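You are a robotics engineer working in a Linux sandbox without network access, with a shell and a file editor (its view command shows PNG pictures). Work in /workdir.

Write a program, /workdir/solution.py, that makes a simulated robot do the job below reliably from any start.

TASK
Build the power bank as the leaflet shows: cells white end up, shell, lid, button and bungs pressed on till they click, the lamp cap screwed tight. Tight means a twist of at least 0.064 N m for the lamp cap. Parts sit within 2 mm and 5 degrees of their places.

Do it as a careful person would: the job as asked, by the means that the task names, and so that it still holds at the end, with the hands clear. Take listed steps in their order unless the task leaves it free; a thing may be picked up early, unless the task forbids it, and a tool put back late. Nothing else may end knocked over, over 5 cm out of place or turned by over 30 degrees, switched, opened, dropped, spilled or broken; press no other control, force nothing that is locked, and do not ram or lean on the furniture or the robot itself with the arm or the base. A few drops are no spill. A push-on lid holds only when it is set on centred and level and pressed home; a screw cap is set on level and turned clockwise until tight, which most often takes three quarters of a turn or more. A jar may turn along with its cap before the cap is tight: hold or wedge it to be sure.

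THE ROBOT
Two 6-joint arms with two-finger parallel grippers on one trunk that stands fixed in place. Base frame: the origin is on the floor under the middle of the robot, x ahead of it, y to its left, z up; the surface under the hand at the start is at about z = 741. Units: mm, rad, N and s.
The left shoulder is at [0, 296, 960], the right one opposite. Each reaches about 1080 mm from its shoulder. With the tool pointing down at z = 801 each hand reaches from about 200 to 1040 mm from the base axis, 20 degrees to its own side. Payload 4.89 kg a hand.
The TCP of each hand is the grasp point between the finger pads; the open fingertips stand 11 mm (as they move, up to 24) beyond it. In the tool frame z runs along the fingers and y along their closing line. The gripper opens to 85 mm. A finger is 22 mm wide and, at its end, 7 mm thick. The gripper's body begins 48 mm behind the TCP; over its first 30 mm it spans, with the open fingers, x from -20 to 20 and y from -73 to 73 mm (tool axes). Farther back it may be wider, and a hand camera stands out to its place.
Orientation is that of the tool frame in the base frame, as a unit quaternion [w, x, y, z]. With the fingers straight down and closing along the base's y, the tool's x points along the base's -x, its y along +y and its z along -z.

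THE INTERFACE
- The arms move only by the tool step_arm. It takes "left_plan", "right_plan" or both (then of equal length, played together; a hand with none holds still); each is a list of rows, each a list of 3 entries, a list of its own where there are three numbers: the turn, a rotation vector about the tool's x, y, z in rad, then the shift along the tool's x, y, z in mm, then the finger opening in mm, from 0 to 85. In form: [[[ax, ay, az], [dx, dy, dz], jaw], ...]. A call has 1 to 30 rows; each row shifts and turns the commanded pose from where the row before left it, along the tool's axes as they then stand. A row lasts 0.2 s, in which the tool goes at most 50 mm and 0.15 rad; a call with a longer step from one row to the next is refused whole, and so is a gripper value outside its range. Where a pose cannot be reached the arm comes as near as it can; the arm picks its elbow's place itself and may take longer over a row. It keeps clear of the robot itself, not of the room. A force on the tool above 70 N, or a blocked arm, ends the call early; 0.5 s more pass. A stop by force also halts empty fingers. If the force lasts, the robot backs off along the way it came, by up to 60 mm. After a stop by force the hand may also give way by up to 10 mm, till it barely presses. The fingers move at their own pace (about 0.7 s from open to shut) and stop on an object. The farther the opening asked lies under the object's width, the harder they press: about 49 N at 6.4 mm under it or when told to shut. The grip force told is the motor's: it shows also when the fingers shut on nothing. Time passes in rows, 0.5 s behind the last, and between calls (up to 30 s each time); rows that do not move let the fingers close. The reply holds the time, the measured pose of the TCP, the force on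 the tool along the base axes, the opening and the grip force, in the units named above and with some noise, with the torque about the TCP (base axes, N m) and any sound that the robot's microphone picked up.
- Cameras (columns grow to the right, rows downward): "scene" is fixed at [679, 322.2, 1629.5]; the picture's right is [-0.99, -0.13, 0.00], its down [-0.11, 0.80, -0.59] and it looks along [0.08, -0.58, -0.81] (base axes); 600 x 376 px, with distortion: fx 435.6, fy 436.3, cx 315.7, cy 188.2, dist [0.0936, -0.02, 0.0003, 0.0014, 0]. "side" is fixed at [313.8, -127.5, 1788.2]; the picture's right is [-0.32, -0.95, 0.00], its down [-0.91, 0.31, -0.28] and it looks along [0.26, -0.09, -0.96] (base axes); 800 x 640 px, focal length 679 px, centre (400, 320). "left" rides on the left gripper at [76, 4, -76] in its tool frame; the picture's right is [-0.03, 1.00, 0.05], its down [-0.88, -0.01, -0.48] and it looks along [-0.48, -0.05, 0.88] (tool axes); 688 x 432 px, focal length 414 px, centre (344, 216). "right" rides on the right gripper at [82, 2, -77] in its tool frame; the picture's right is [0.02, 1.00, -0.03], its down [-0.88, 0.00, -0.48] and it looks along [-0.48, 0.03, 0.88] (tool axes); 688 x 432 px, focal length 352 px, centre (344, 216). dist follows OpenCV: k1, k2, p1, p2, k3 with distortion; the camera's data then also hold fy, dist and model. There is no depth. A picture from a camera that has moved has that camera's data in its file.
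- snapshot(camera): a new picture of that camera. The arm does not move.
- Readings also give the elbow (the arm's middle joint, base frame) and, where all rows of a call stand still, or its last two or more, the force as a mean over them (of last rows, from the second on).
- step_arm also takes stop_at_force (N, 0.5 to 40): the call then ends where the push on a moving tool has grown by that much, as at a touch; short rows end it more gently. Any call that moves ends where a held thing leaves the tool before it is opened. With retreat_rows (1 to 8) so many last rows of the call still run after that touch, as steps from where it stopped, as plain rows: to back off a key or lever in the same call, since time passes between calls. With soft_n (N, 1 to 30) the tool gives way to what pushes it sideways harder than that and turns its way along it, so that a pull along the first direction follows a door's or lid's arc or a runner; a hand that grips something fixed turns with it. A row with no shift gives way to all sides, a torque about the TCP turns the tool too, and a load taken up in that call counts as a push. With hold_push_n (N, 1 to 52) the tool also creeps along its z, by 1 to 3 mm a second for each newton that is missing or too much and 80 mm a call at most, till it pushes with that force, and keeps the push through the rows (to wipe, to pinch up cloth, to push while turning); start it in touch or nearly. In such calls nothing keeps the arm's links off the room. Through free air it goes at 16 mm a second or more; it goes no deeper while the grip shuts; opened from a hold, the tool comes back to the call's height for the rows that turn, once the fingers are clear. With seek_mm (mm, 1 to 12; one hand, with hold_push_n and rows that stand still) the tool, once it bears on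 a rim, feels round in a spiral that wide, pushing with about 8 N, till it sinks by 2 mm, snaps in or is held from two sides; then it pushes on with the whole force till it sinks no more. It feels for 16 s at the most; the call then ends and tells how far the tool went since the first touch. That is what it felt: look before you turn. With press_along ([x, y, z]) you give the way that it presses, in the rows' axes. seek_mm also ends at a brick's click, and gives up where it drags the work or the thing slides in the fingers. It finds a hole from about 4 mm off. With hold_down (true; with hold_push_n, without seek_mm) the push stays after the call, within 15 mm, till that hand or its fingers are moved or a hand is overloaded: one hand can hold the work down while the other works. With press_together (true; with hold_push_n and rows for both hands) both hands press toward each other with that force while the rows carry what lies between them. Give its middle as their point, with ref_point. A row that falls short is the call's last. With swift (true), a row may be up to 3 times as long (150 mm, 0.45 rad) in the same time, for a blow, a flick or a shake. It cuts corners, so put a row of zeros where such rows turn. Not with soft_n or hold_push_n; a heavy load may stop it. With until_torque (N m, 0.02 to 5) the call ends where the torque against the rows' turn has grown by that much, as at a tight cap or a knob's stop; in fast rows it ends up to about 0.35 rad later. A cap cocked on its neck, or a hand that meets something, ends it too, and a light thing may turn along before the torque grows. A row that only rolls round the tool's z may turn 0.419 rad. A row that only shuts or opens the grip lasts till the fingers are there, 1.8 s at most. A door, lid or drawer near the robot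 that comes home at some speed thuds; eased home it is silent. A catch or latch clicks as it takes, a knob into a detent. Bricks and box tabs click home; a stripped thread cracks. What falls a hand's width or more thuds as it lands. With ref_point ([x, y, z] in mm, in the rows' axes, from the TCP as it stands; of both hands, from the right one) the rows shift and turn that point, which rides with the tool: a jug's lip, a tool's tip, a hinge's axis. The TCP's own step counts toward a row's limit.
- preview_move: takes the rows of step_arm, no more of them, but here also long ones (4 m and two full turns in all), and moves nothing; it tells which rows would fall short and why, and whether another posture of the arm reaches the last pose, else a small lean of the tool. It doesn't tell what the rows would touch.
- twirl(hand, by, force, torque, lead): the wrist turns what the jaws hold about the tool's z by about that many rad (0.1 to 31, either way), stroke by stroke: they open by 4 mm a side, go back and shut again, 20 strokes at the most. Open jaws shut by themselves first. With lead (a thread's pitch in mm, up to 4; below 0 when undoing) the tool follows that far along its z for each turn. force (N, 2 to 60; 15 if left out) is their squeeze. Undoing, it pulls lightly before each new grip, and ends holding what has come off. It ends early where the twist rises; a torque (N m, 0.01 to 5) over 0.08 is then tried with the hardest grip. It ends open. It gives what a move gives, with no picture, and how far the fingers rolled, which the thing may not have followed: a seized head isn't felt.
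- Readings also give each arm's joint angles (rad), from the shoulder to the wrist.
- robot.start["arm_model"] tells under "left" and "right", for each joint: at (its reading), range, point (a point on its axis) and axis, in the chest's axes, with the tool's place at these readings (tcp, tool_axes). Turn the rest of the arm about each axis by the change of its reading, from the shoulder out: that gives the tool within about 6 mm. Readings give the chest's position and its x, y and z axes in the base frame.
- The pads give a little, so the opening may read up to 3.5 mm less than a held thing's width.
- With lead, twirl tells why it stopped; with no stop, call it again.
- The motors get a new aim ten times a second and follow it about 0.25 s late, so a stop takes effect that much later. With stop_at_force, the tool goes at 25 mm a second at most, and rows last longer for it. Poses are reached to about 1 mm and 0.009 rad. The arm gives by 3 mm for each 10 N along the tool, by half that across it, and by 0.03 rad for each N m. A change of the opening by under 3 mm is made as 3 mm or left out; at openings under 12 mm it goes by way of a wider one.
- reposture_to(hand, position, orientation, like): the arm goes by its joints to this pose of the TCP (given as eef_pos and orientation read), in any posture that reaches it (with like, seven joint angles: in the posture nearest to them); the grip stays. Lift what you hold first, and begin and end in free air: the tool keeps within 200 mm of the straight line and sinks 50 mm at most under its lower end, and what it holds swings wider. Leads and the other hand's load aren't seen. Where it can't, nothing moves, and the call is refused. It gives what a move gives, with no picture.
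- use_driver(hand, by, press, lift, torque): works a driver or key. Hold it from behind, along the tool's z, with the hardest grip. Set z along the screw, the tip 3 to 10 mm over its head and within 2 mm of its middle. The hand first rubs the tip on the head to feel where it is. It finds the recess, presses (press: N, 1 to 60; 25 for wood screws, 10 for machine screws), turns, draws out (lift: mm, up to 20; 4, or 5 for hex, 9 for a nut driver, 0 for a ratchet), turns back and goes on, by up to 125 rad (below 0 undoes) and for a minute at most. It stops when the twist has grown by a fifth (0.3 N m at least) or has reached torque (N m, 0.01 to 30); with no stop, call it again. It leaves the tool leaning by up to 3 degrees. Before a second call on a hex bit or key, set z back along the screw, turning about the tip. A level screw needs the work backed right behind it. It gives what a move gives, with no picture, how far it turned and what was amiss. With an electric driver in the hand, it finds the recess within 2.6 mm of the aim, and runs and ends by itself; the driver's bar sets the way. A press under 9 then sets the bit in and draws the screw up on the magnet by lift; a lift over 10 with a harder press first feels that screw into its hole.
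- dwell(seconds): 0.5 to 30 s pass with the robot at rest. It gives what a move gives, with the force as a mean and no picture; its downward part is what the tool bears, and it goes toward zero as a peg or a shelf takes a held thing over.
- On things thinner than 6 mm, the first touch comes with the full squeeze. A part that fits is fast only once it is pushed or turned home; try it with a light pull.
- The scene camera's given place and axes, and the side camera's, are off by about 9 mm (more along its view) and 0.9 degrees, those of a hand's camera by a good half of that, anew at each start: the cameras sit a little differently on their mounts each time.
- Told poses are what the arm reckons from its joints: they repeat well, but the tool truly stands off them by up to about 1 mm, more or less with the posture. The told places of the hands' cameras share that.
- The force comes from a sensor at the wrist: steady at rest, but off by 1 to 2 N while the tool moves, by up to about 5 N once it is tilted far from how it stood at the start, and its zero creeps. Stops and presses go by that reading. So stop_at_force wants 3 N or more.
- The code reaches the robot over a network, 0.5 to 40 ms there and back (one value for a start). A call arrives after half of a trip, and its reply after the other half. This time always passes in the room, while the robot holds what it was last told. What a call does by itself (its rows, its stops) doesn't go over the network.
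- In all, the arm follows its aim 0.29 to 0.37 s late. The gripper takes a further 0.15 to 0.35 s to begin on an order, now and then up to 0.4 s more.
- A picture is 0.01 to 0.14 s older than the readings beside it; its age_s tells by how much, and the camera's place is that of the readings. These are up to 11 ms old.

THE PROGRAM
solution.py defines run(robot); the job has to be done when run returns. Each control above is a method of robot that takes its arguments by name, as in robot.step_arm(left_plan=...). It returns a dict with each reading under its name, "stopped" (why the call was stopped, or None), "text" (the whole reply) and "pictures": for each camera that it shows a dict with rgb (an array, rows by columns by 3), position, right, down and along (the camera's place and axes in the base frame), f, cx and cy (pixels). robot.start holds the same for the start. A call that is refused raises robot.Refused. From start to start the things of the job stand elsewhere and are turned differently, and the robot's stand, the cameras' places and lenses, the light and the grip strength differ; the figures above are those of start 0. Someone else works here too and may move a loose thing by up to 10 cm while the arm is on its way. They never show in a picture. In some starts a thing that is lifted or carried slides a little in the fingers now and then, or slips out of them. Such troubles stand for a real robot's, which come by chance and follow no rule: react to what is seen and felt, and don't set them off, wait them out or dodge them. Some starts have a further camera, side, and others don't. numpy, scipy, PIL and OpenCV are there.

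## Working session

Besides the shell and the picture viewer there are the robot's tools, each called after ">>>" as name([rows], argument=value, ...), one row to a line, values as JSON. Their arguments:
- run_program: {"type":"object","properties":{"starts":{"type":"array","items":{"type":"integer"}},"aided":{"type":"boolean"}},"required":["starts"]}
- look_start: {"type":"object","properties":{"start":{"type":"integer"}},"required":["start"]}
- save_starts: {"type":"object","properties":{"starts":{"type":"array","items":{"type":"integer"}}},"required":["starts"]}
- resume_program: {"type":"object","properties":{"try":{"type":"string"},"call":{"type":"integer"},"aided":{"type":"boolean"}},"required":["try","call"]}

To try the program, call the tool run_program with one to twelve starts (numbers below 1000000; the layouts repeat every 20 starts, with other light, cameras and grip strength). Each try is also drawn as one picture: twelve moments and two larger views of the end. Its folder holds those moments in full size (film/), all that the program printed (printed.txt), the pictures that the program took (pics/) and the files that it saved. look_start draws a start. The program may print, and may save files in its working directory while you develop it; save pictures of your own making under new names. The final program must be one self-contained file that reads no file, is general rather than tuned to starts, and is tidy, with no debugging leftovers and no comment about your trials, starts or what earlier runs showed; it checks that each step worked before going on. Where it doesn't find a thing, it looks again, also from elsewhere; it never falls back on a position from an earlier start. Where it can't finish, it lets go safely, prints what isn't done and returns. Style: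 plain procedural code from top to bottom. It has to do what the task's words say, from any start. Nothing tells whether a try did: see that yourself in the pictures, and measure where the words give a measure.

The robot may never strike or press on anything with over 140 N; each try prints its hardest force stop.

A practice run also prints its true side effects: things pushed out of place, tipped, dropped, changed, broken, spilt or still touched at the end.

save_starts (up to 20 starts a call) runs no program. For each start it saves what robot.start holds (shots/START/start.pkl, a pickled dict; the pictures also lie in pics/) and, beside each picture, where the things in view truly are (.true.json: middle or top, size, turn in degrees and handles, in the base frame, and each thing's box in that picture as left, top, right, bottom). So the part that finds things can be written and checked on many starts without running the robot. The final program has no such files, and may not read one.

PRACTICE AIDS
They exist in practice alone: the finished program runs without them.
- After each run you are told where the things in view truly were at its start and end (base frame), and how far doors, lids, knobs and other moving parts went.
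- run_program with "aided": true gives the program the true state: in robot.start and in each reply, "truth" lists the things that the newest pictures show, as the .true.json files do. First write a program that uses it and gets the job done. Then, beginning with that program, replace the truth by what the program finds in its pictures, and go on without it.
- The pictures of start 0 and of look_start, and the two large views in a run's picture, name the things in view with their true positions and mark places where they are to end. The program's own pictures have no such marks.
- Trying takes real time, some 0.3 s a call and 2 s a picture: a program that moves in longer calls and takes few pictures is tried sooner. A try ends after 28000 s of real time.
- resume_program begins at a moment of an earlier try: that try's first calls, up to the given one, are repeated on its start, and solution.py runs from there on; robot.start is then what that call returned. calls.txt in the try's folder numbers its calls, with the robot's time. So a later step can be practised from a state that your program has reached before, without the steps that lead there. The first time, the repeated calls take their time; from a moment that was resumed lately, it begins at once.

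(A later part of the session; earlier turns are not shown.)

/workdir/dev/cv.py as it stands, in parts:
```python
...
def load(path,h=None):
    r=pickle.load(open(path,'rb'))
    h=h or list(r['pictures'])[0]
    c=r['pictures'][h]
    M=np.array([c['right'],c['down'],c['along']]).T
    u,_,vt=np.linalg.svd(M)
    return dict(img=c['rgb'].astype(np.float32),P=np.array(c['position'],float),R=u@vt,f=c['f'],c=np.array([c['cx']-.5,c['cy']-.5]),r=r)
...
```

```bash
cd /workdir/dev; ls; ls src; wc -l src/*; cat src/a_base.py src/b_parts.py src/c_arm.py
```

```text
build.sh
cal1.pkl
cv.py
hook.py
k1.py
k2.py
k3.py
lib0.py
m1.py
m2.py
m3.py
mats.pkl
scene_0.png
scene_12.png
scene_18.png
scene_6.png
sheet.py
side_0.png
side_12.png
side_16.png
side_4.png
side_8.png
src
t_survey.py
tile.py
truth.py
v.png
v2.png
a_base.py
b_parts.py
c_arm.py
d_move.py
e_see.py
f_setup.py
   89 src/a_base.py
   13 src/b_parts.py
  121 src/c_arm.py
  106 src/d_move.py
  184 src/e_see.py
   94 src/f_setup.py
  607 total
"""Builds the power bank on the cell holder that sits in the jig.

Poses are 4 x 4 matrices in mm. The sizes of parts are nominal and grow with the
kit's scale, which is measured on the holder. A part's origin is the middle of
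its foot. The bench frame lies on the table under the holder, x to the right and
y away from the robot.
"""
import cv2
import numpy as np
from scipy.optimize import least_squares
from scipy.spatial.transform import Rotation

STATE = {}


class Trouble(Exception):
    """A step did not go as it should."""


# ---------------------------------------------------------------- geometry

def shift(x, y, z):
    pose = np.eye(4)
    pose[:3, 3] = x, y, z
    return pose


def spin(x, y, z):
    pose = np.eye(4)
    pose[:3, :3] = cv2.Rodrigues(np.array([x, y, z], float))[0]
    return pose


def invert(pose):
    back = np.eye(4)
    back[:3, :3] = pose[:3, :3].T
    back[:3, 3] = -pose[:3, 3] @ pose[:3, :3]
    return back


def apply(pose, points):
    return np.asarray(points, float) @ pose[:3, :3].T + pose[:3, 3]


def rotation_vector(pose):
    return Rotation.from_matrix(pose[:3, :3]).as_rotvec()


def yaw_of(pose):
    return np.arctan2(pose[1, 0], pose[0, 0])


def tilt_of(pose):
    return np.arccos(np.clip(pose[2, 2], -1, 1))


def upright(point, yaw):
    return shift(*point) @ spin(0, 0, yaw)


def length(vector):
    return np.linalg.norm(vector, axis=-1)


def unit(vector):
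    return vector / np.maximum(length(vector), 1e-9)[..., None]


def box(size_x, size_y, low, high, x=0.0, y=0.0):
    return np.array([[x + i * size_x, y + j * size_y, z]
                     for z in (low, high) for i, j in ((-.5, -.5), (.5, -.5), (.5, .5), (-.5, .5))])


def rectangle(size_x, size_y, z, x=0.0, y=0.0):
    return box(size_x, size_y, z, z, x, y)[:4]


def circle(radius, z, x=0.0, y=0.0):
    angles = np.arange(24) * np.pi / 12
    return np.stack([x + radius * np.cos(angles), y + radius * np.sin(angles), np.full(24, float(z))], 1)


def drum(radius, low, high, x=0.0, y=0.0):
    return np.vstack([circle(radius, low, x, y), circle(radius, high, x, y)])


DOWN = spin(0, np.pi, 0)


# ---------------------------------------------------------------- the parts

def loop(points, colour, sign=1, **more):
    """A convex outline; sign tells whether its inside is higher (1) or lower (-1) in that channel."""
    return {"points": points, "channel": colour, "sign": sign, **more}


CELL_GRID = [(x, y) for x in (-37.5, -12.5, 12.5, 37.5) for y in (-13, 13)]
CELLS_X = -17.25        # the middle of the cells on the holder, whose origin is level with its sockets' floors
HOLDER_TOP = 12.1
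HOLDER_LOOPS = [loop(circle(6.05, 0, x + CELLS_X, y), "grey", well=(HOLDER_TOP, 8.6)) for x, y in CELL_GRID]


# ---------------------------------------------------------------- the arms and the room

WALL_X = 440            # the side wall in the bench frame
WALL_Y = 400            # the back wall
FRONT_Y = -380          # the table's front edge
ROLL_LIMIT = 2.9
TRANSIT = 135           # height over the table at which the hand and its load travel


def read_arm(start, hand):
    """The arm's link lengths and its camera's mount, from the robot's own data."""
    model = start["arm_model"][hand]
    chest = told_pose(start, hand)[:3, 3] - model["tcp"]
    points = np.array(model["point"]) + chest
    across, link = np.array(model["axis"][1]), np.array(model["axis"][5])
    tool = shift(*(np.array(model["tcp"]) + chest))
    tool[:3, :3] = np.array(model["tool_axes"]).T

    def span(i, j):
        return length(np.cross(points[j] - points[i], across))

    return {"base": points[0], "upper": span(1, 3), "fore": span(3, 4),
            "offset": (points[5] - points[0]) @ across, "link": abs((points[6] - points[5]) @ link),
            "hand": (tool[:3, 3] - points[5]) @ tool[:3, 2], "aim": tool, "jaw": 85.0,
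            "mount": invert(tool) @ camera_pose(start["pictures"][hand]), "error": np.eye(4), "load": None}


def told_pose(reply, hand):
    w, x, y, z = reply[hand + "_orientation"]
    pose = shift(*reply[hand + "_eef_pos"])
    pose[:3, :3] = Rotation.from_quat([x, y, z, w]).as_matrix()
    return pose


def wrist_axes(hand, point, along):
    """The wrist's centre, the arm plane's two level axes and the direction of the wrist link."""
    arm = STATE[hand]
    wrist = point - arm["hand"] * along
    out = wrist - arm["base"]
    heading = np.arctan2(out[1], out[0]) - np.arcsin(np.clip(arm["offset"] / length(out[:2]), -1, 1))
    ahead = np.array([np.cos(heading), np.sin(heading), 0])
    across = np.array([-ahead[1], ahead[0], 0])
    return wrist, ahead, across, unit(np.cross(along, across))


def roll_of(hand, pose):
    link = wrist_axes(hand, pose[:3, 3], pose[:3, 2])[3]
    return np.arctan2(link @ pose[:3, 1], -link @ pose[:3, 0])


def rolled_pose(hand, point, along, roll):
    link = wrist_axes(hand, point, along)[3]
    x = -np.cos(roll) * link - np.sin(roll) * np.cross(along, link)
    pose = shift(*point)
    pose[:3, :3] = np.stack([x, np.cross(along, x), along], 1)
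    return pose


def arm_balls(hand, pose):
    """Balls (x, y, z, radius) that wrap the arm, and the reach in mm that it has to spare."""
    arm = STATE[hand]
    wrist, ahead, across, link = wrist_axes(hand, pose[:3, 3], pose[:3, 2])
    inward = across * np.sign(arm["offset"])
    end = wrist - arm["link"] * link - arm["offset"] * across
    reach = length(end - arm["base"])
    way = (end - arm["base"]) / reach
    part = min((reach ** 2 + arm["upper"] ** 2 - arm["fore"] ** 2) / (2 * reach), arm["upper"])
    elbow = arm["base"] + part * way + np.sqrt(max(arm["upper"] ** 2 - part ** 2, 0)) * np.cross(way, across)
    balls = [[*(elbow + t * (end - elbow)), 48] for t in (.2, .4, .6, .8)]
    balls += [[*(elbow + t * inward), 62] for t in (7, 140)]
    balls += [[*(end + t * inward), 48] for t in (-8, 65, 134)]
    balls += [[*(wrist + t * pose[:3, 2]), 48] for t in (-15, 45, 100)]
    return np.array(balls), min(arm["upper"] + arm["fore"] - reach, reach - 200)


def tip_depth(jaw):
    """How far the fingertips stand beyond the TCP at this opening."""
    return np.sqrt(57.15 ** 2 - (jaw / 2 - 5.4) ** 2) - 32.5


def hand_balls(jaw):
    """Balls in the tool frame that wrap the fingers, the gripper's body and the camera."""
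    tip, half = tip_depth(jaw), jaw / 2
    balls = [[0, 0, -88, 40], [0, 0, -120, 42], [92, 0, -95, 34], [55, 0, -110, 16]]
    for side in (-1, 1):
        balls += [[x, side * (half + 3.5), tip - z, 3.5] for x in (-7.5, 0, 7.5) for z in (3.5, 14, 25)]
        balls += [[0, side * (half + 7), tip - 22, 8], [0, side * (half + 12), tip - 42, 13],
                  [0, side * (half / 2 + 31), -62, 21], [0, side * (half / 2 + 4), tip - 58, 19]]
    return np.array(balls, float)


def moved_balls(pose, balls):
    return np.column_stack([apply(pose, balls[:, :3]), balls[:, 3]])


def box_gap(balls, pose, low, high):
    """The least distance from the balls to a box given by its corners in its own frame."""
    local = apply(invert(pose), balls[:, :3])
    outside = np.maximum(np.array(low) - local, local - np.array(high))
    return (length(np.maximum(outside, 0)) + np.minimum(outside.max(1), 0) - balls[:, 3]).min()


def room_gap(hand, pose, jaw, load=None):
    """The clearance in mm of arm, hand and load from the room and the robot; below 0 if out of reach."""
    links, spare = arm_balls(hand, pose)
    if spare < 6 or abs(roll_of(hand, pose)) > ROLL_LIMIT:
        return -100.0
    gripper = moved_balls(pose, hand_balls(jaw))
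    other = "left" if hand == "right" else "right"
    parked = np.vstack([arm_balls(other, STATE[other]["aim"])[0],
                        moved_balls(STATE[other]["aim"], hand_balls(85.0))])
    balls = np.vstack([links, gripper] + ([] if load is None else [moved_balls(pose, load)]))
    gaps = [(length(a[:, None, :3] - b[:, :3]) - a[:, 3:] - b[:, 3]).min() - margin
            for a, b, margin in ((balls, parked, 25), (gripper, links[:9], 10))]
    if "bench" in STATE:
        local = moved_balls(invert(STATE["bench"]), balls)
        gaps += [(WALL_X - local[:, 0] - local[:, 3]).min(), (WALL_Y - local[:, 1] - local[:, 3]).min(),
                 box_gap(balls, *STATE["leaflet"])]
    return min(gaps)
```

```bash
cd /workdir/dev; cat src/d_move.py src/e_see.py
```

```text
# ---------------------------------------------------------------- moving

def told(hand):
    return told_pose(STATE["reply"], hand)


def opening(hand):
    return STATE["reply"][hand + "_opening"]


def follow(hand, poses, jaw=None, **options):
    """Plays the poses as rows. Tells whether a stop ended them."""
    arm = STATE[hand]
    if jaw is not None:
        arm["jaw"] = float(np.clip(jaw, 0, 85))
    for first in range(0, len(poses), 30):
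        rows = []
        for pose in poses[first:first + 30]:
            step = invert(arm["aim"]) @ pose
            rows.append([rotation_vector(step).tolist(), step[:3, 3].tolist(), arm["jaw"]])
            arm["aim"] = pose
        STATE["reply"] = STATE["robot"].step_arm(**{hand + "_plan": rows}, **options)
        if STATE["reply"]["stopped"]:
            arm["aim"] = told(hand)
            return True
    return False


def line(hand, start, end, stride=45.0):
    """Poses on the straight way between two, turning so that the wrist stays within its range."""
    rolls = roll_of(hand, start), roll_of(hand, end)
    count = max(1, int(np.ceil(length(end[:3, 3] - start[:3, 3]) / stride)))
    while True:
        poses = []
        for t in np.arange(1, count) / count:
            between = (1 - t) * start + t * end
            poses.append(rolled_pose(hand, between[:3, 3], unit(between[:3, 2]), (1 - t) * rolls[0] + t * rolls[1]))
        poses.append(end)
        steepest = max(length(rotation_vector(invert(a) @ b)) for a, b in zip([start] + poses, poses))
        if steepest < 0.14:
            return poses
        count = int(count * steepest / 0.135) + 1


def glide(hand, goal, stride=45.0, jaw=None, **options):
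    return follow(hand, line(hand, STATE[hand]["aim"], goal, stride), jaw, **options)


def set_jaw(hand, jaw):
    follow(hand, [STATE[hand]["aim"]], jaw)


def load_balls(hand):
    load = STATE[hand]["load"]
    return None if load is None else moved_balls(load["grip"], load["balls"])


def raised(pose, jaw, load=None):
    """The pose lifted till hand and load pass over everything on the table."""
    balls = moved_balls(pose, hand_balls(jaw) if load is None else np.vstack([hand_balls(jaw), load]))
    return shift(0, 0, max(0, STATE["table"] + TRANSIT - (balls[:, 2] - balls[:, 3]).min())) @ pose


def route(hand, goal, jaw):
    """A way up, across and down that keeps clear of the room."""
    start, load = STATE[hand]["aim"], load_balls(hand)
    first, last = raised(start, jaw, load), raised(goal, jaw, load)
    roll = (roll_of(hand, first) + roll_of(hand, last)) / 2
    hubs = [[]]
    if "bench" in STATE:
        for x, y, z in ((0, -150, 260), (100, -50, 280), (-150, -150, 260), (-300, -150, 300)):
            hubs.append([rolled_pose(hand, apply(STATE["bench"], [x, y, z]), np.array([0, 0, -1.0]), roll)])
    least = min(2.0, room_gap(hand, first, jaw, load), room_gap(hand, last, jaw, load)) - 2
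    for hub in hubs:
        stops = [first] + hub + [last]
        across = [pose for a, b in zip(stops, stops[1:]) for pose in line(hand, a, b)]
        across = [raised(pose, jaw, load) for pose in across]
        if all(room_gap(hand, pose, jaw, load) >= least for pose in across):
            stops = [start, first, first] + across + [last, goal, goal]
            return [pose for a, b in zip(stops, stops[1:]) for pose in line(hand, a, b, 48)]
    raise Trouble(f"no free way for the {hand} hand")


def travel(hand, goal, jaw=None):
    """Takes the hand over the things to a pose in free air."""
    for _ in range(3):
        stopped = follow(hand, route(hand, goal, STATE[hand]["jaw"] if jaw is None else jaw), jaw)
        miss = invert(goal) @ told(hand)
        if not stopped and length(miss[:3, 3]) < 3 and length(rotation_vector(miss)) < 0.025:
            return
        STATE[hand]["aim"] = told(hand)
    raise Trouble(f"the {hand} hand did not get to its place")


def park(hand):
    side = 1 if hand == "left" else -1
    point = np.array([370, 450 if hand == "left" else -170, 1230.0])
    if length(STATE[hand]["aim"][:3, 3] - point) > 20:
        travel(hand, rolled_pose(hand, point, np.array([0, 0, -1.0]), side * -0.2))


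def take_turn(hand):
    """Gets the other arm out of this one's way."""
    park("left" if hand == "right" else "right")


# ---------------------------------------------------------------- pictures

CHANNELS = {"grey": (.33, .34, .33), "purple": (.5, -1, .5), "yellow": (.5, .5, -1),
            "red": (1, -.5, -.5), "teal": (-1.1, .7, .3)}


def camera_pose(picture):
    pose = shift(*picture["position"])
    pose[:3, :3] = Rotation.from_matrix(np.array([picture["right"], picture["down"], picture["along"]]).T).as_matrix()
    return pose


def snap(hand):
    picture = STATE["robot"].snapshot(camera=hand)["pictures"][hand]
    return {"hand": hand, "rgb": picture["rgb"], "told": camera_pose(picture), "f": picture["f"],
            "centre": np.array([picture["cx"] - .5, picture["cy"] - .5]), "jaw": opening(hand)}


def eye(view):
    return view["told"] @ STATE[view["hand"]]["error"]


def tool_at(view):
    return view["told"] @ invert(STATE[view["hand"]]["mount"])


def project(view, points, camera=None):
    local = apply(invert(eye(view) if camera is None else camera), points)
    return local[..., :2] / np.maximum(local[..., 2:], 1) * view["f"] + view["centre"]


def rays(view, pixels):
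    flat = (np.asarray(pixels, float) - view["centre"]) / view["f"]
    return np.concatenate([flat, np.ones(flat.shape[:-1] + (1,))], -1) @ eye(view)[:3, :3].T


def on_level(view, pixels, z):
    origin, way = eye(view)[:3, 3], rays(view, pixels)
    return origin + way * (z - origin[2]) / np.minimum(way[..., 2:], -0.05)


def sample(image, pixels, how=cv2.INTER_LINEAR):
    grid = np.asarray(pixels, np.float32)
    flat = grid.reshape(-1, 1, 2) if grid.ndim < 3 else grid
    return cv2.remap(image, flat, None, how).reshape(grid.shape[:-1] + image.shape[2:])


def channel(view, name, blur=0.7):
    return cv2.GaussianBlur(view["rgb"].astype(np.float32) @ np.float32(CHANNELS[name]), (0, 0), blur)


def paint(view, points, mask=None, value=1):
    """Fills the outline of a convex body in a mask."""
    mask = np.zeros(view["rgb"].shape[:2], np.uint8) if mask is None else mask
    outline = cv2.convexHull(np.clip(project(view, points), -5000, 5000).astype(np.float32))
    return cv2.fillConvexPoly(mask, np.round(outline * 8).astype(np.int32), value, shift=3)


def unhidden(view):
    """The mask of the pixels that the hand's own fingers leave free."""
    tip, half = tip_depth(view["jaw"]), view["jaw"] / 2
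    mask = np.ones(view["rgb"].shape[:2], np.uint8)
    mask[:2], mask[-2:], mask[:, :2], mask[:, -2:] = 0, 0, 0, 0
    for side in (-1, 1):
        pad = box(23.5, 9, tip - 40, tip + 1, 0, side * (half + 3.9))
        link = np.vstack([box(20, 12, tip - 9, tip - 6, 0, side * (half + 8)),
                          box(26, 24, tip - 50, tip - 38, 0, side * (half + 11))])
        knuckle = np.vstack([box(34, 22, tip - 52, tip - 36, 0, side * (half + 9)),
                             box(40, 78, -66, -48, 0, side * 36)])
        for body in (pad, link, knuckle):
            paint(view, apply(tool_at(view), body), mask, 0)
    return mask


def spots(view, z, radius, sign):
    """The places on a level where small bright (sign 1) or dark (sign -1) round spots show."""
    size = radius * view["f"] / length(on_level(view, view["centre"], z) - eye(view)[:3, 3])
    grey = np.log(channel(view, "grey") + 25)
    strength = sign * (cv2.GaussianBlur(grey, (0, 0), .55 * size) - cv2.GaussianBlur(grey, (0, 0), 1.1 * size))
    width = int(size) * 2 + 1
    peaks = (strength >= cv2.dilate(strength, np.ones((width, width)))) & (strength > 0.07) & (unhidden(view) > 0)
    rows, columns = np.nonzero(peaks)
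    order = np.argsort(-strength[rows, columns])[:150]
    return on_level(view, np.stack([columns, rows], 1)[order].reshape(-1, 2), z)


def grids(points, sizes):
    """The places (pose, scale, count) where points form the two rows of four of the cells, best first."""
    flat = points[:, 0] + 1j * points[:, 1]
    model = np.array([complex(x, y) for x, y in CELL_GRID])
    apart = np.abs(flat[:, None] - flat)
    found = []
    for i, j in zip(*np.nonzero((apart > 75 * sizes[0]) & (apart < 75 * sizes[1]))):
        miss = np.abs((flat[i] + (model - model[0]) * (flat[j] - flat[i]) / 75)[:, None] - flat)
        hit = miss.min(1) < 3.5
        if hit.sum() >= 6:
            turn, middle = np.polyfit(model[hit], flat[miss.argmin(1)[hit]], 1)
            found.append((upright([middle.real, middle.imag, points[0, 2]], np.angle(turn)), abs(turn),
                          hit.sum() - miss.min(1)[hit].mean() / 4))
    return sorted(found, key=lambda item: -item[2])


def outline_samples(view, camera, pose, size, loops):
    """Points on a part's outlines with their outward directions in the picture, channel by channel."""
    free = unhidden(view)
    source = apply(invert(pose), camera[:3, 3]) / size
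    for loop in loops:
        corners = loop["points"]
        pixels = project(view, apply(pose, corners * size), camera).astype(np.float32)
        order = cv2.convexHull(pixels, returnPoints=False).ravel()
        points, normals = [], []
        for i, j in zip(order, np.roll(order, -1)):
            span = length(corners[j] - corners[i])
            trim = loop.get("round", 0) / span if span > 4 else 0
            count = int(np.clip(span / 2.5, 1, 24))
            t = trim + (1 - 2 * trim) * (np.arange(count)[:, None] + .5) / count
            points += list(corners[i] * (1 - t) + corners[j] * t)
            normals += [unit((pixels[j] - pixels[i])[::-1] * [1, -1])] * count
        points, normals = np.array(points), np.array(normals)
        seen = sample(free, project(view, apply(pose, points * size), camera), cv2.INTER_NEAREST) > 0
        if "well" in loop:
            depth, radius = loop["well"]
            mouth = points + (source - points) * depth / (source[2] - points[:, 2:])
            seen &= length((mouth - corners.mean(0))[:, :2]) < radius
        if seen.any():
            yield points[seen], normals[seen], loop


def edge_points(image, pixels, normals, sign, reach):
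    """The steepest fall (sign 1) or rise (sign -1) of the image along each outward normal."""
    steps = np.arange(-reach - 1, reach + 1.01, 0.25)
    profile = sample(image, pixels[:, None] + steps[:, None] * normals[:, None], cv2.INTER_CUBIC)
    slope = profile[:, :-4] - profile[:, 4:]
    slope = slope * sign if sign else np.abs(slope)
    best = np.clip(slope.argmax(1), 1, slope.shape[1] - 2)
    before, peak, after = (slope[np.arange(len(best)), best + k] for k in (-1, 0, 1))
    offset = steps[best + 2] + 0.125 * np.clip((before - after) / np.minimum(before - 2 * peak + after, -1e-6), -2, 2)
    return pixels + offset[:, None] * normals, (np.abs(offset) < reach) & (peak > 2.5)


def fit(views, loops, pose, spread, reaches=(6, 3, 2)):
    """Moves a part till its outlines lie on the pictures' edges.

    spread gives the uncertainty of the shift and the turn in the part's axes, then,
    if wanted, of the scale and of the camera's shift and turn; 0 holds a value fixed.
    Returns the pose, the share of the outline that was met, the scale and the camera's error.
    """
    spread = np.r_[spread, np.zeros(13 - len(spread))]
    images = [{name: channel(view, name) for name in {loop["channel"] for loop in loops}} for view in views]
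    error = STATE[views[0]["hand"]]["error"]

    def unpack(free):
        x = np.zeros(13)
        x[spread > 0] = free * spread[spread > 0]
        return pose @ shift(*x[:3]) @ spin(*x[3:6]), STATE["scale"] * (1 + x[6]), error @ shift(*x[7:10]) @ spin(*x[10:])

    def misses(free):
        place, size, off = unpack(free)
        return np.concatenate([((project(view, apply(place, points * size), view["told"] @ off) - edges) * normals).sum(1)
                               for view, points, edges, normals in matches])

    free, share = np.zeros((spread > 0).sum()), 0.0
    for reach in reaches:
        place, size, off = unpack(free)
        matches, total = [], 0
        for view, image in zip(views, images):
            camera, found = view["told"] @ off, []
            for points, normals, loop in outline_samples(view, camera, place, size, loops):
                pixels = project(view, apply(place, points * size), camera)
                edges, good = edge_points(image[loop["channel"]], pixels, normals, loop["sign"], reach)
                found.append((points[good], edges[good], normals[good]))
                total += len(points)
            if found:
                matches.append((view, *map(np.concatenate, zip(*found))))
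        if sum(len(match[1]) for match in matches) < 8:
            return pose, 0.0, STATE["scale"], error
        soft = max(0.5, reach / 4)
        free = least_squares(lambda x: np.r_[soft * np.arcsinh(misses(x) / soft), 0.6 * x], free,
                             loss="soft_l1", f_scale=2 * soft, max_nfev=25).x
        share = (np.abs(misses(free)) < 1).sum() / total
    place, size, off = unpack(free)
    return place, share, size, off
```

```bash
cd /workdir/dev; cat src/f_setup.py hook.py t_survey.py build.sh; cat tile.py truth.py; nproc; free -g
```

```text
# ---------------------------------------------------------------- getting to know the bench

def look_pose(hand, target, yaw, tilt, distance, jaw=85.0):
    """The pose from which the camera looks at the target from that far."""
    pose = spin(0, 0, yaw) @ spin(0, tilt, 0) @ DOWN
    camera = pose @ STATE[hand]["mount"] @ STATE[hand]["error"]
    pose[:3, 3] = target - apply(camera, [0, -0.08 * distance, distance])
    return pose


def heading_to(hand, point):
    out = point - STATE[hand]["base"]
    return np.arctan2(out[1], out[0])


def drawn_back(hand, pose):
    """The pose moved towards the robot's middle as far as reach and room ask, or None."""
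    home = unit((STATE[hand]["base"] * [1, 0.4, 1] - pose[:3, 3]) * [1, 1, 0])
    for back in range(0, 260, 10):
        nearer = shift(*back * home) @ pose
        if min(room_gap(hand, p, 85.0) for p in (nearer, raised(nearer, 85.0))) > 12:
            return nearer
    return None


def holder_in(view, z):
    """The holder's pose and scale as they seem on a level, or None."""
    grey = channel(view, "grey", 1.5)
    for pose, size, _ in grids(spots(view, z, 6, 1), (0.84, 1.16)):
        for place in (pose, pose @ spin(0, 0, np.pi)):
            place = place @ shift(-CELLS_X * size, 0, 0)
            deck = np.array([[x, y, HOLDER_TOP] for x in (47, 62) for y in (-14, 0, 14)])
            if np.median(sample(grey, project(view, apply(place, deck * size)))) < 0.62 * np.median(grey):
                return place, size
    return None


def set_bench(holder):
    yaw = yaw_of(holder) + (np.pi if holder[1, 0] > 0 else 0)
    STATE["bench"] = upright([*holder[:2, 3], STATE["table"]], yaw)
    STATE["leaflet"] = STATE["bench"] @ shift(0, 175, 0) @ spin(1.1, 0, 0), (-320, 0, -150), (320, 330, 0)


def find_holder():
    take_turn("right")
    for x, y, yaw in ((740, -170, 0), (660, -250, 0), (740, -20, 0.3), (560, -150, 0)):
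        pose = drawn_back("right", look_pose("right", np.array([x, y, STATE["table"]]), yaw, 0.2, 470))
        travel("right", pose, 85)
        found = holder_in(snap("right"), STATE["table"] + 12)
        if found:
            STATE["right"]["holder"], STATE["scale"] = found[0], 1.0
            return set_bench(found[0])
    raise Trouble("the cell holder was not found")


def calibrate(hand):
    """Finds the holder's pose, the kit's scale and the error of the hand's camera from several sides."""
    take_turn(hand)
    arm, holder = STATE[hand], STATE["right"]["holder"]
    discs = np.array([[x + CELLS_X, y, 0] for x, y in CELL_GRID])
    middle = apply(holder, discs.mean(0))
    views, pixels = [], []
    for yaw, tilt, distance, aside in ((1.45, 0.5, 225, 0), (1.2, 0.0, 225, 0), (0, 0.1, 330, 110), (0, 0.1, 230, -70),
                                       (-1.2, 0.0, 225, 0), (-1.45, 0.5, 225, 0)):
        pose = look_pose(hand, middle, heading_to(hand, middle) + yaw, tilt, distance) @ shift(0, aside, 0)
        pose = drawn_back(hand, pose)
        if pose is not None:
            travel(hand, pose, 85)
            view = snap(hand)
            found = holder_in(view, holder[2, 3])
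            if found:
                views.append(view)
                pixels.append(project(view, apply(found[0], discs * found[1])))
    if len(views) < 4:
        raise Trouble(f"the {hand} camera saw the holder too seldom")
    spread = np.array([20, 20, 20, 0.1, 0.1, 5, 5, 5, 0.01, 0.01, 0.01])

    def unpack(x):
        x = x * spread
        return holder @ upright(x[:3], x[3]), STATE["scale"] + x[4], arm["error"] @ shift(*x[5:8]) @ spin(*x[8:])

    def misses(x):
        place, size, error = unpack(x)
        return np.concatenate([(project(view, apply(place, discs * size), view["told"] @ error) - seen).ravel()
                               for view, seen in zip(views, pixels)] + [2 * x])

    holder, STATE["scale"], arm["error"] = unpack(least_squares(misses, np.zeros(11), loss="soft_l1").x)
    arm["holder"], share, STATE["scale"], arm["error"] = fit(
        views, HOLDER_LOOPS, holder, [5, 5, 5, 0.001, 0.001, 0.05, 0.05, 5, 5, 5, 0.02, 0.02, 0.02], (5, 3, 2, 1.5))
    if share < 0.7:
        raise Trouble(f"the {hand} camera's pictures of the holder do not agree")
    print(f"{hand} camera calibrated: scale {STATE['scale']:.3f}, holder at {arm['holder'][:3, 3].round(1)}")




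import pickle as _pickle, os as _os
_snap = snap
_N = [0]
def snap(hand):
    view = _snap(hand)
    _N[0] += 1
    _pickle.dump({"view": view, "state": {k: v for k, v in STATE.items() if k != "robot"}}, open("v%03d.pkl" % _N[0], "wb"))
    return view
def run(robot):
    STATE.update(robot=robot, reply=robot.start, table=741.0, scale=1.0)
    for hand in ("left", "right"):
        STATE[hand] = read_arm(robot.start, hand)
    park("left"); park("right")
    find_holder()
    calibrate("right")
    STATE["table"] = STATE["right"]["holder"][2, 3] - 12.2
    set_bench(STATE["right"]["holder"])
    B = STATE["bench"]
    for hand, places in (("right", ((-60, -150), (230, -150), (230, 110), (-60, 110))), ("left", ((-330, 110), (-330, -150)))):
        if hand == "left":
            calibrate("left")
        for x, y in places:
            pose = drawn_back(hand, look_pose(hand, apply(B, [x, y, 0]), yaw_of(B) + np.pi / 2, 0.25, 440))
            travel(hand, pose, 85)
            snap(hand)
#!/bin/bash
# build.sh [extra files...] : solution.py = src/*.py + extras
cd /workdir/dev; cat src/*.py "$@" > ../solution.py; python3 -m py_compile ../solution.py && rm -rf ../__pycache__
import cv2, numpy as np, sys
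out=sys.argv[1]; cols=int(sys.argv[2]); sc=float(sys.argv[3])
ims=[]
for f in sys.argv[4:]:
    crop=None
    if ':' in f:
        f,c=f.split(':'); crop=[int(x) for x in c.split(',')]
    im=cv2.imread(f)
    if crop: im=im[crop[1]:crop[3],crop[0]:crop[2]]
    im=cv2.resize(im,None,fx=sc,fy=sc,interpolation=cv2.INTER_CUBIC if sc>1 else cv2.INTER_AREA)
    cv2.putText(im,f.split('/')[-1][:-4],(4,14),0,0.45,(0,255,255),1)
    ims.append(im)
H=max(i.shape[0] for i in ims);W=max(i.shape[1] for i in ims)
ims=[cv2.copyMakeBorder(i,0,H-i.shape[0],0,W-i.shape[1],0) for i in ims]
while len(ims)%cols: ims.append(ims[0]*0)
cv2.imwrite(out,np.vstack([np.hstack(ims[j:j+cols]) for j in range(0,len(ims),cols)]))
import json,glob
def truth(s):
    th={}
    for f in glob.glob(f'/workdir/shots/{s}/pics/*.true.json'):
        for t in json.load(open(f))['things']:
            th[(t['name'],tuple(t['centre']))]=t
    return list(th.values())
2
               total        used        free      shared  buff/cache   available
Mem:               3           0           3           0           0           3
Swap:              0           0           0
```

View /workdir/start0/pics/000_side.png

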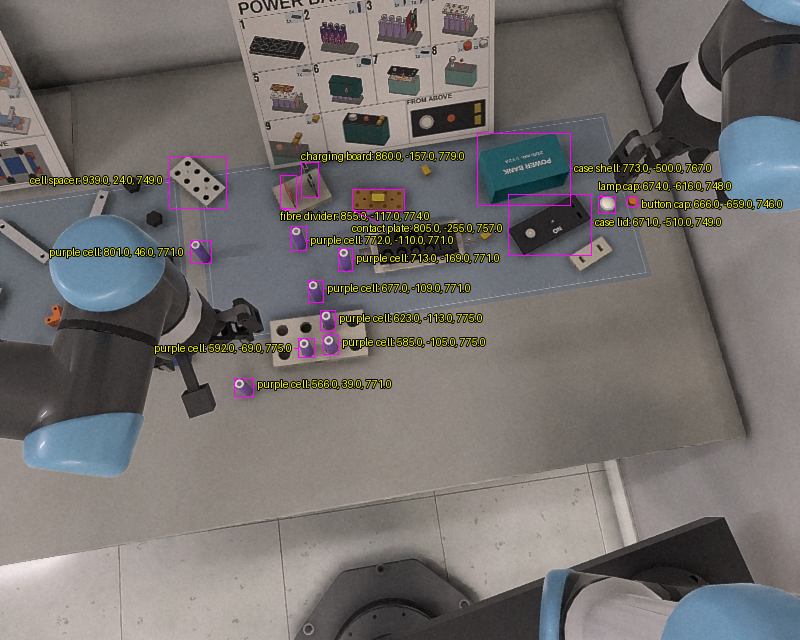

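```bash
cd /workdir; ls runs; ls runs/008_start1 runs/008_start1/pics; cat runs/008_start1/calls.txt | head -70; python3 -c "
import json
print(json.dumps(json.load(open('shots/1/pics/'+sorted(__import__('os').listdir('shots/1/pics'))[-1])))[:1500])"; ls shots/1/pics; df -h /workdir
```

```text
002_start1
003_start0
004_start1
005_start1
007_start0
007_start1
007_start2
007_start3
007_start4
007_start5
007_start6
007_start7
007_start8
007_start9
008_start1
runs/008_start1:
calls.txt
film
film.png
pics
printed.txt
solution.py
v001.pkl
v002.pkl
v003.pkl
v004.pkl
v005.pkl
v006.pkl
v007.pkl
v008.pkl
v009.pkl
v010.pkl
v011.pkl
v012.pkl
v013.pkl
v014.pkl
v015.pkl
v016.pkl
v017.pkl
v018.pkl
v019.pkl

runs/008_start1/pics:
000_left.json
000_left.png
000_right.json
000_right.png
000_scene.json
000_scene.png
000_side.json
000_side.png
005_right.json
005_right.png
008_right.json
008_right.png
010_right.json
010_right.png
013_right.json
013_right.png
015_right.json
015_right.png
018_right.json
018_right.png
020_right.json
020_right.png
023_right.json
023_right.png
025_right.json
025_right.png
028_right.json
028_right.png
030_right.json
030_right.png
035_left.json
035_left.png
037_left.json
037_left.png
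040_left.json
040_left.png
042_left.json
042_left.png
045_left.json
045_left.png
047_left.json
047_left.png
050_left.json
050_left.png
052_left.json
052_left.png
1 4.0 s step_arm
2 7.6 s step_arm
3 11.1 s step_arm
4 11.1 s snapshot
5 15.5 s step_arm
6 15.5 s snapshot
7 18.2 s step_arm
8 18.2 s snapshot
9 21.7 s step_arm
10 21.7 s snapshot
11 24.4 s step_arm
12 24.4 s snapshot
13 27.9 s step_arm
14 27.9 s snapshot
15 30.7 s step_arm
16 30.7 s snapshot
17 34.4 s step_arm
18 34.4 s snapshot
19 37.5 s step_arm
20 37.5 s snapshot
21 40.3 s step_arm
22 40.3 s snapshot
23 43.4 s step_arm
24 43.4 s snapshot
25 47.3 s step_arm
26 52.6 s step_arm
27 52.6 s snapshot
28 55.3 s step_arm
29 55.3 s snapshot
30 58.8 s step_arm
31 58.8 s snapshot
32 61.5 s step_arm
33 61.6 s snapshot
34 65.1 s step_arm
35 65.1 s snapshot
36 67.8 s step_arm
37 67.8 s snapshot
38 72.9 s step_arm
39 72.9 s snapshot
40 75.2 s step_arm
41 75.2 s snapshot
{"time_s": 0.0, "things": [{"name": "purple cell", "centre": [625.0, 54.0, 781.0], "size": [20.0, 20.0, 70.0], "yaw": -103.0, "tilt": 0, "foot_top_z": [746.0, 816.0], "box": [336, 432, 350, 444]}, {"name": "purple cell", "centre": [854.0, -33.0, 781.0], "size": [20.0, 20.0, 70.0], "yaw": -28.0, "tilt": 0, "foot_top_z": [746.0, 816.0], "box": [265, 316, 283, 333]}, {"name": "purple cell", "centre": [734.0, -17.0, 785.0], "size": [20.0, 20.0, 70.0], "yaw": -18.0, "tilt": 0, "foot_top_z": [750.0, 820.0], "box": [311, 363, 327, 377]}, {"name": "purple cell", "centre": [778.0, -27.0, 785.0], "size": [20.0, 20.0, 70.0], "yaw": -121.0, "tilt": 0, "foot_top_z": [750.0, 820.0], "box": [295, 344, 312, 359]}, {"name": "purple cell", "centre": [724.0, -59.0, 785.0], "size": [20.0, 20.0, 70.0], "yaw": 6.0, "tilt": 0, "foot_top_z": [750.0, 820.0], "box": [330, 347, 345, 362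]}, {"name": "purple cell", "centre": [768.0, -69.0, 785.0], "size": [20.0, 20.0, 70.0], "yaw": -63.0, "tilt": 0, "foot_top_z": [750.0, 820.0], "box": [314, 328, 329, 344]}, {"name": "purple cell", "centre": [638.0, -154.0, 781.0], "size": [20.0, 20.0, 70.0], "yaw": -92.0, "tilt": 0, "foot_top_z": [746.0, 816.0], "box": [400, 334, 411, 350]}, {"name": "purple cell", "centre": [710.0, -167.0, 781.0], "size": [20.0, 20.0, 70.0], "yaw": 79.0, "tilt": 0, "foot_top_z": [746.0, 816.0], "box": [373, 305, 385, 322]}, {"name": "fibre divider", "centre": [892.0, -131.0, 784.0], "size": [2.0, 45.0, 67.0], "yaw": -106.0, "tilt": 2, 
000_left.json
000_left.png
000_left.true.json
000_right.json
000_right.png
000_right.true.json
000_scene.json
000_scene.png
000_scene.true.json
000_side.json
000_side.png
000_side.true.json
Filesystem      Size  Used Avail Use% Mounted on
/dev/vda        252G  1.8G   80G   3% /
```

```bash
cd /workdir/dev; P=../runs/008_start1/pics; python3 tile.py v.png 2 1 $P/005_right.png $P/020_right.png $P/023_right.png $P/025_right.png $P/028_right.png $P/030_right.png; ls $P | grep png | tr '\n' ' '; ls ../runs/003_start0/pics | grep png | tr '\n' ' '; ls ../runs/005_start1 | tr '\n' ' '
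```

```text
000_left.png 000_right.png 000_scene.png 000_side.png 005_right.png 008_right.png 010_right.png 013_right.png 015_right.png 018_right.png 020_right.png 023_right.png 025_right.png 028_right.png 030_right.png 035_left.png 037_left.png 040_left.png 042_left.png 045_left.png 047_left.png 050_left.png 052_left.png 000_left.png 000_right.png 000_scene.png 000_side.png 003_right.png 006_right.png 008_right.png 010_right.png 013_right.png 015_right.png 017_right.png 021_right.png 023_right.png 027_right.png 029_right.png 033_right.png 035_right.png b0.pkl b0.png b1.pkl b1.png b2.pkl b2.png b3.pkl b3.png b4.pkl b4.png bo0.pkl bo0.png bo1.pkl bo1.png bo2.pkl bo2.png but0.pkl but0.png c0.pkl c0.png c1.pkl c1.png c2.pkl c2.png calls.txt film film.png h0.pkl h0.png h1.pkl h1.png h2.pkl h2.png h3.pkl h3.png h4.pkl h4.png h5.pkl h5.png h6.pkl h6.png lamp0.pkl lamp0.png lid0.pkl lid0.png lid1.pkl lid1.png pics pl0.pkl pl0.png pl1.pkl pl1.png printed.txt sh0.pkl sh0.png solution.py sp0.pkl sp0.png sp1.pkl sp1.png 
```

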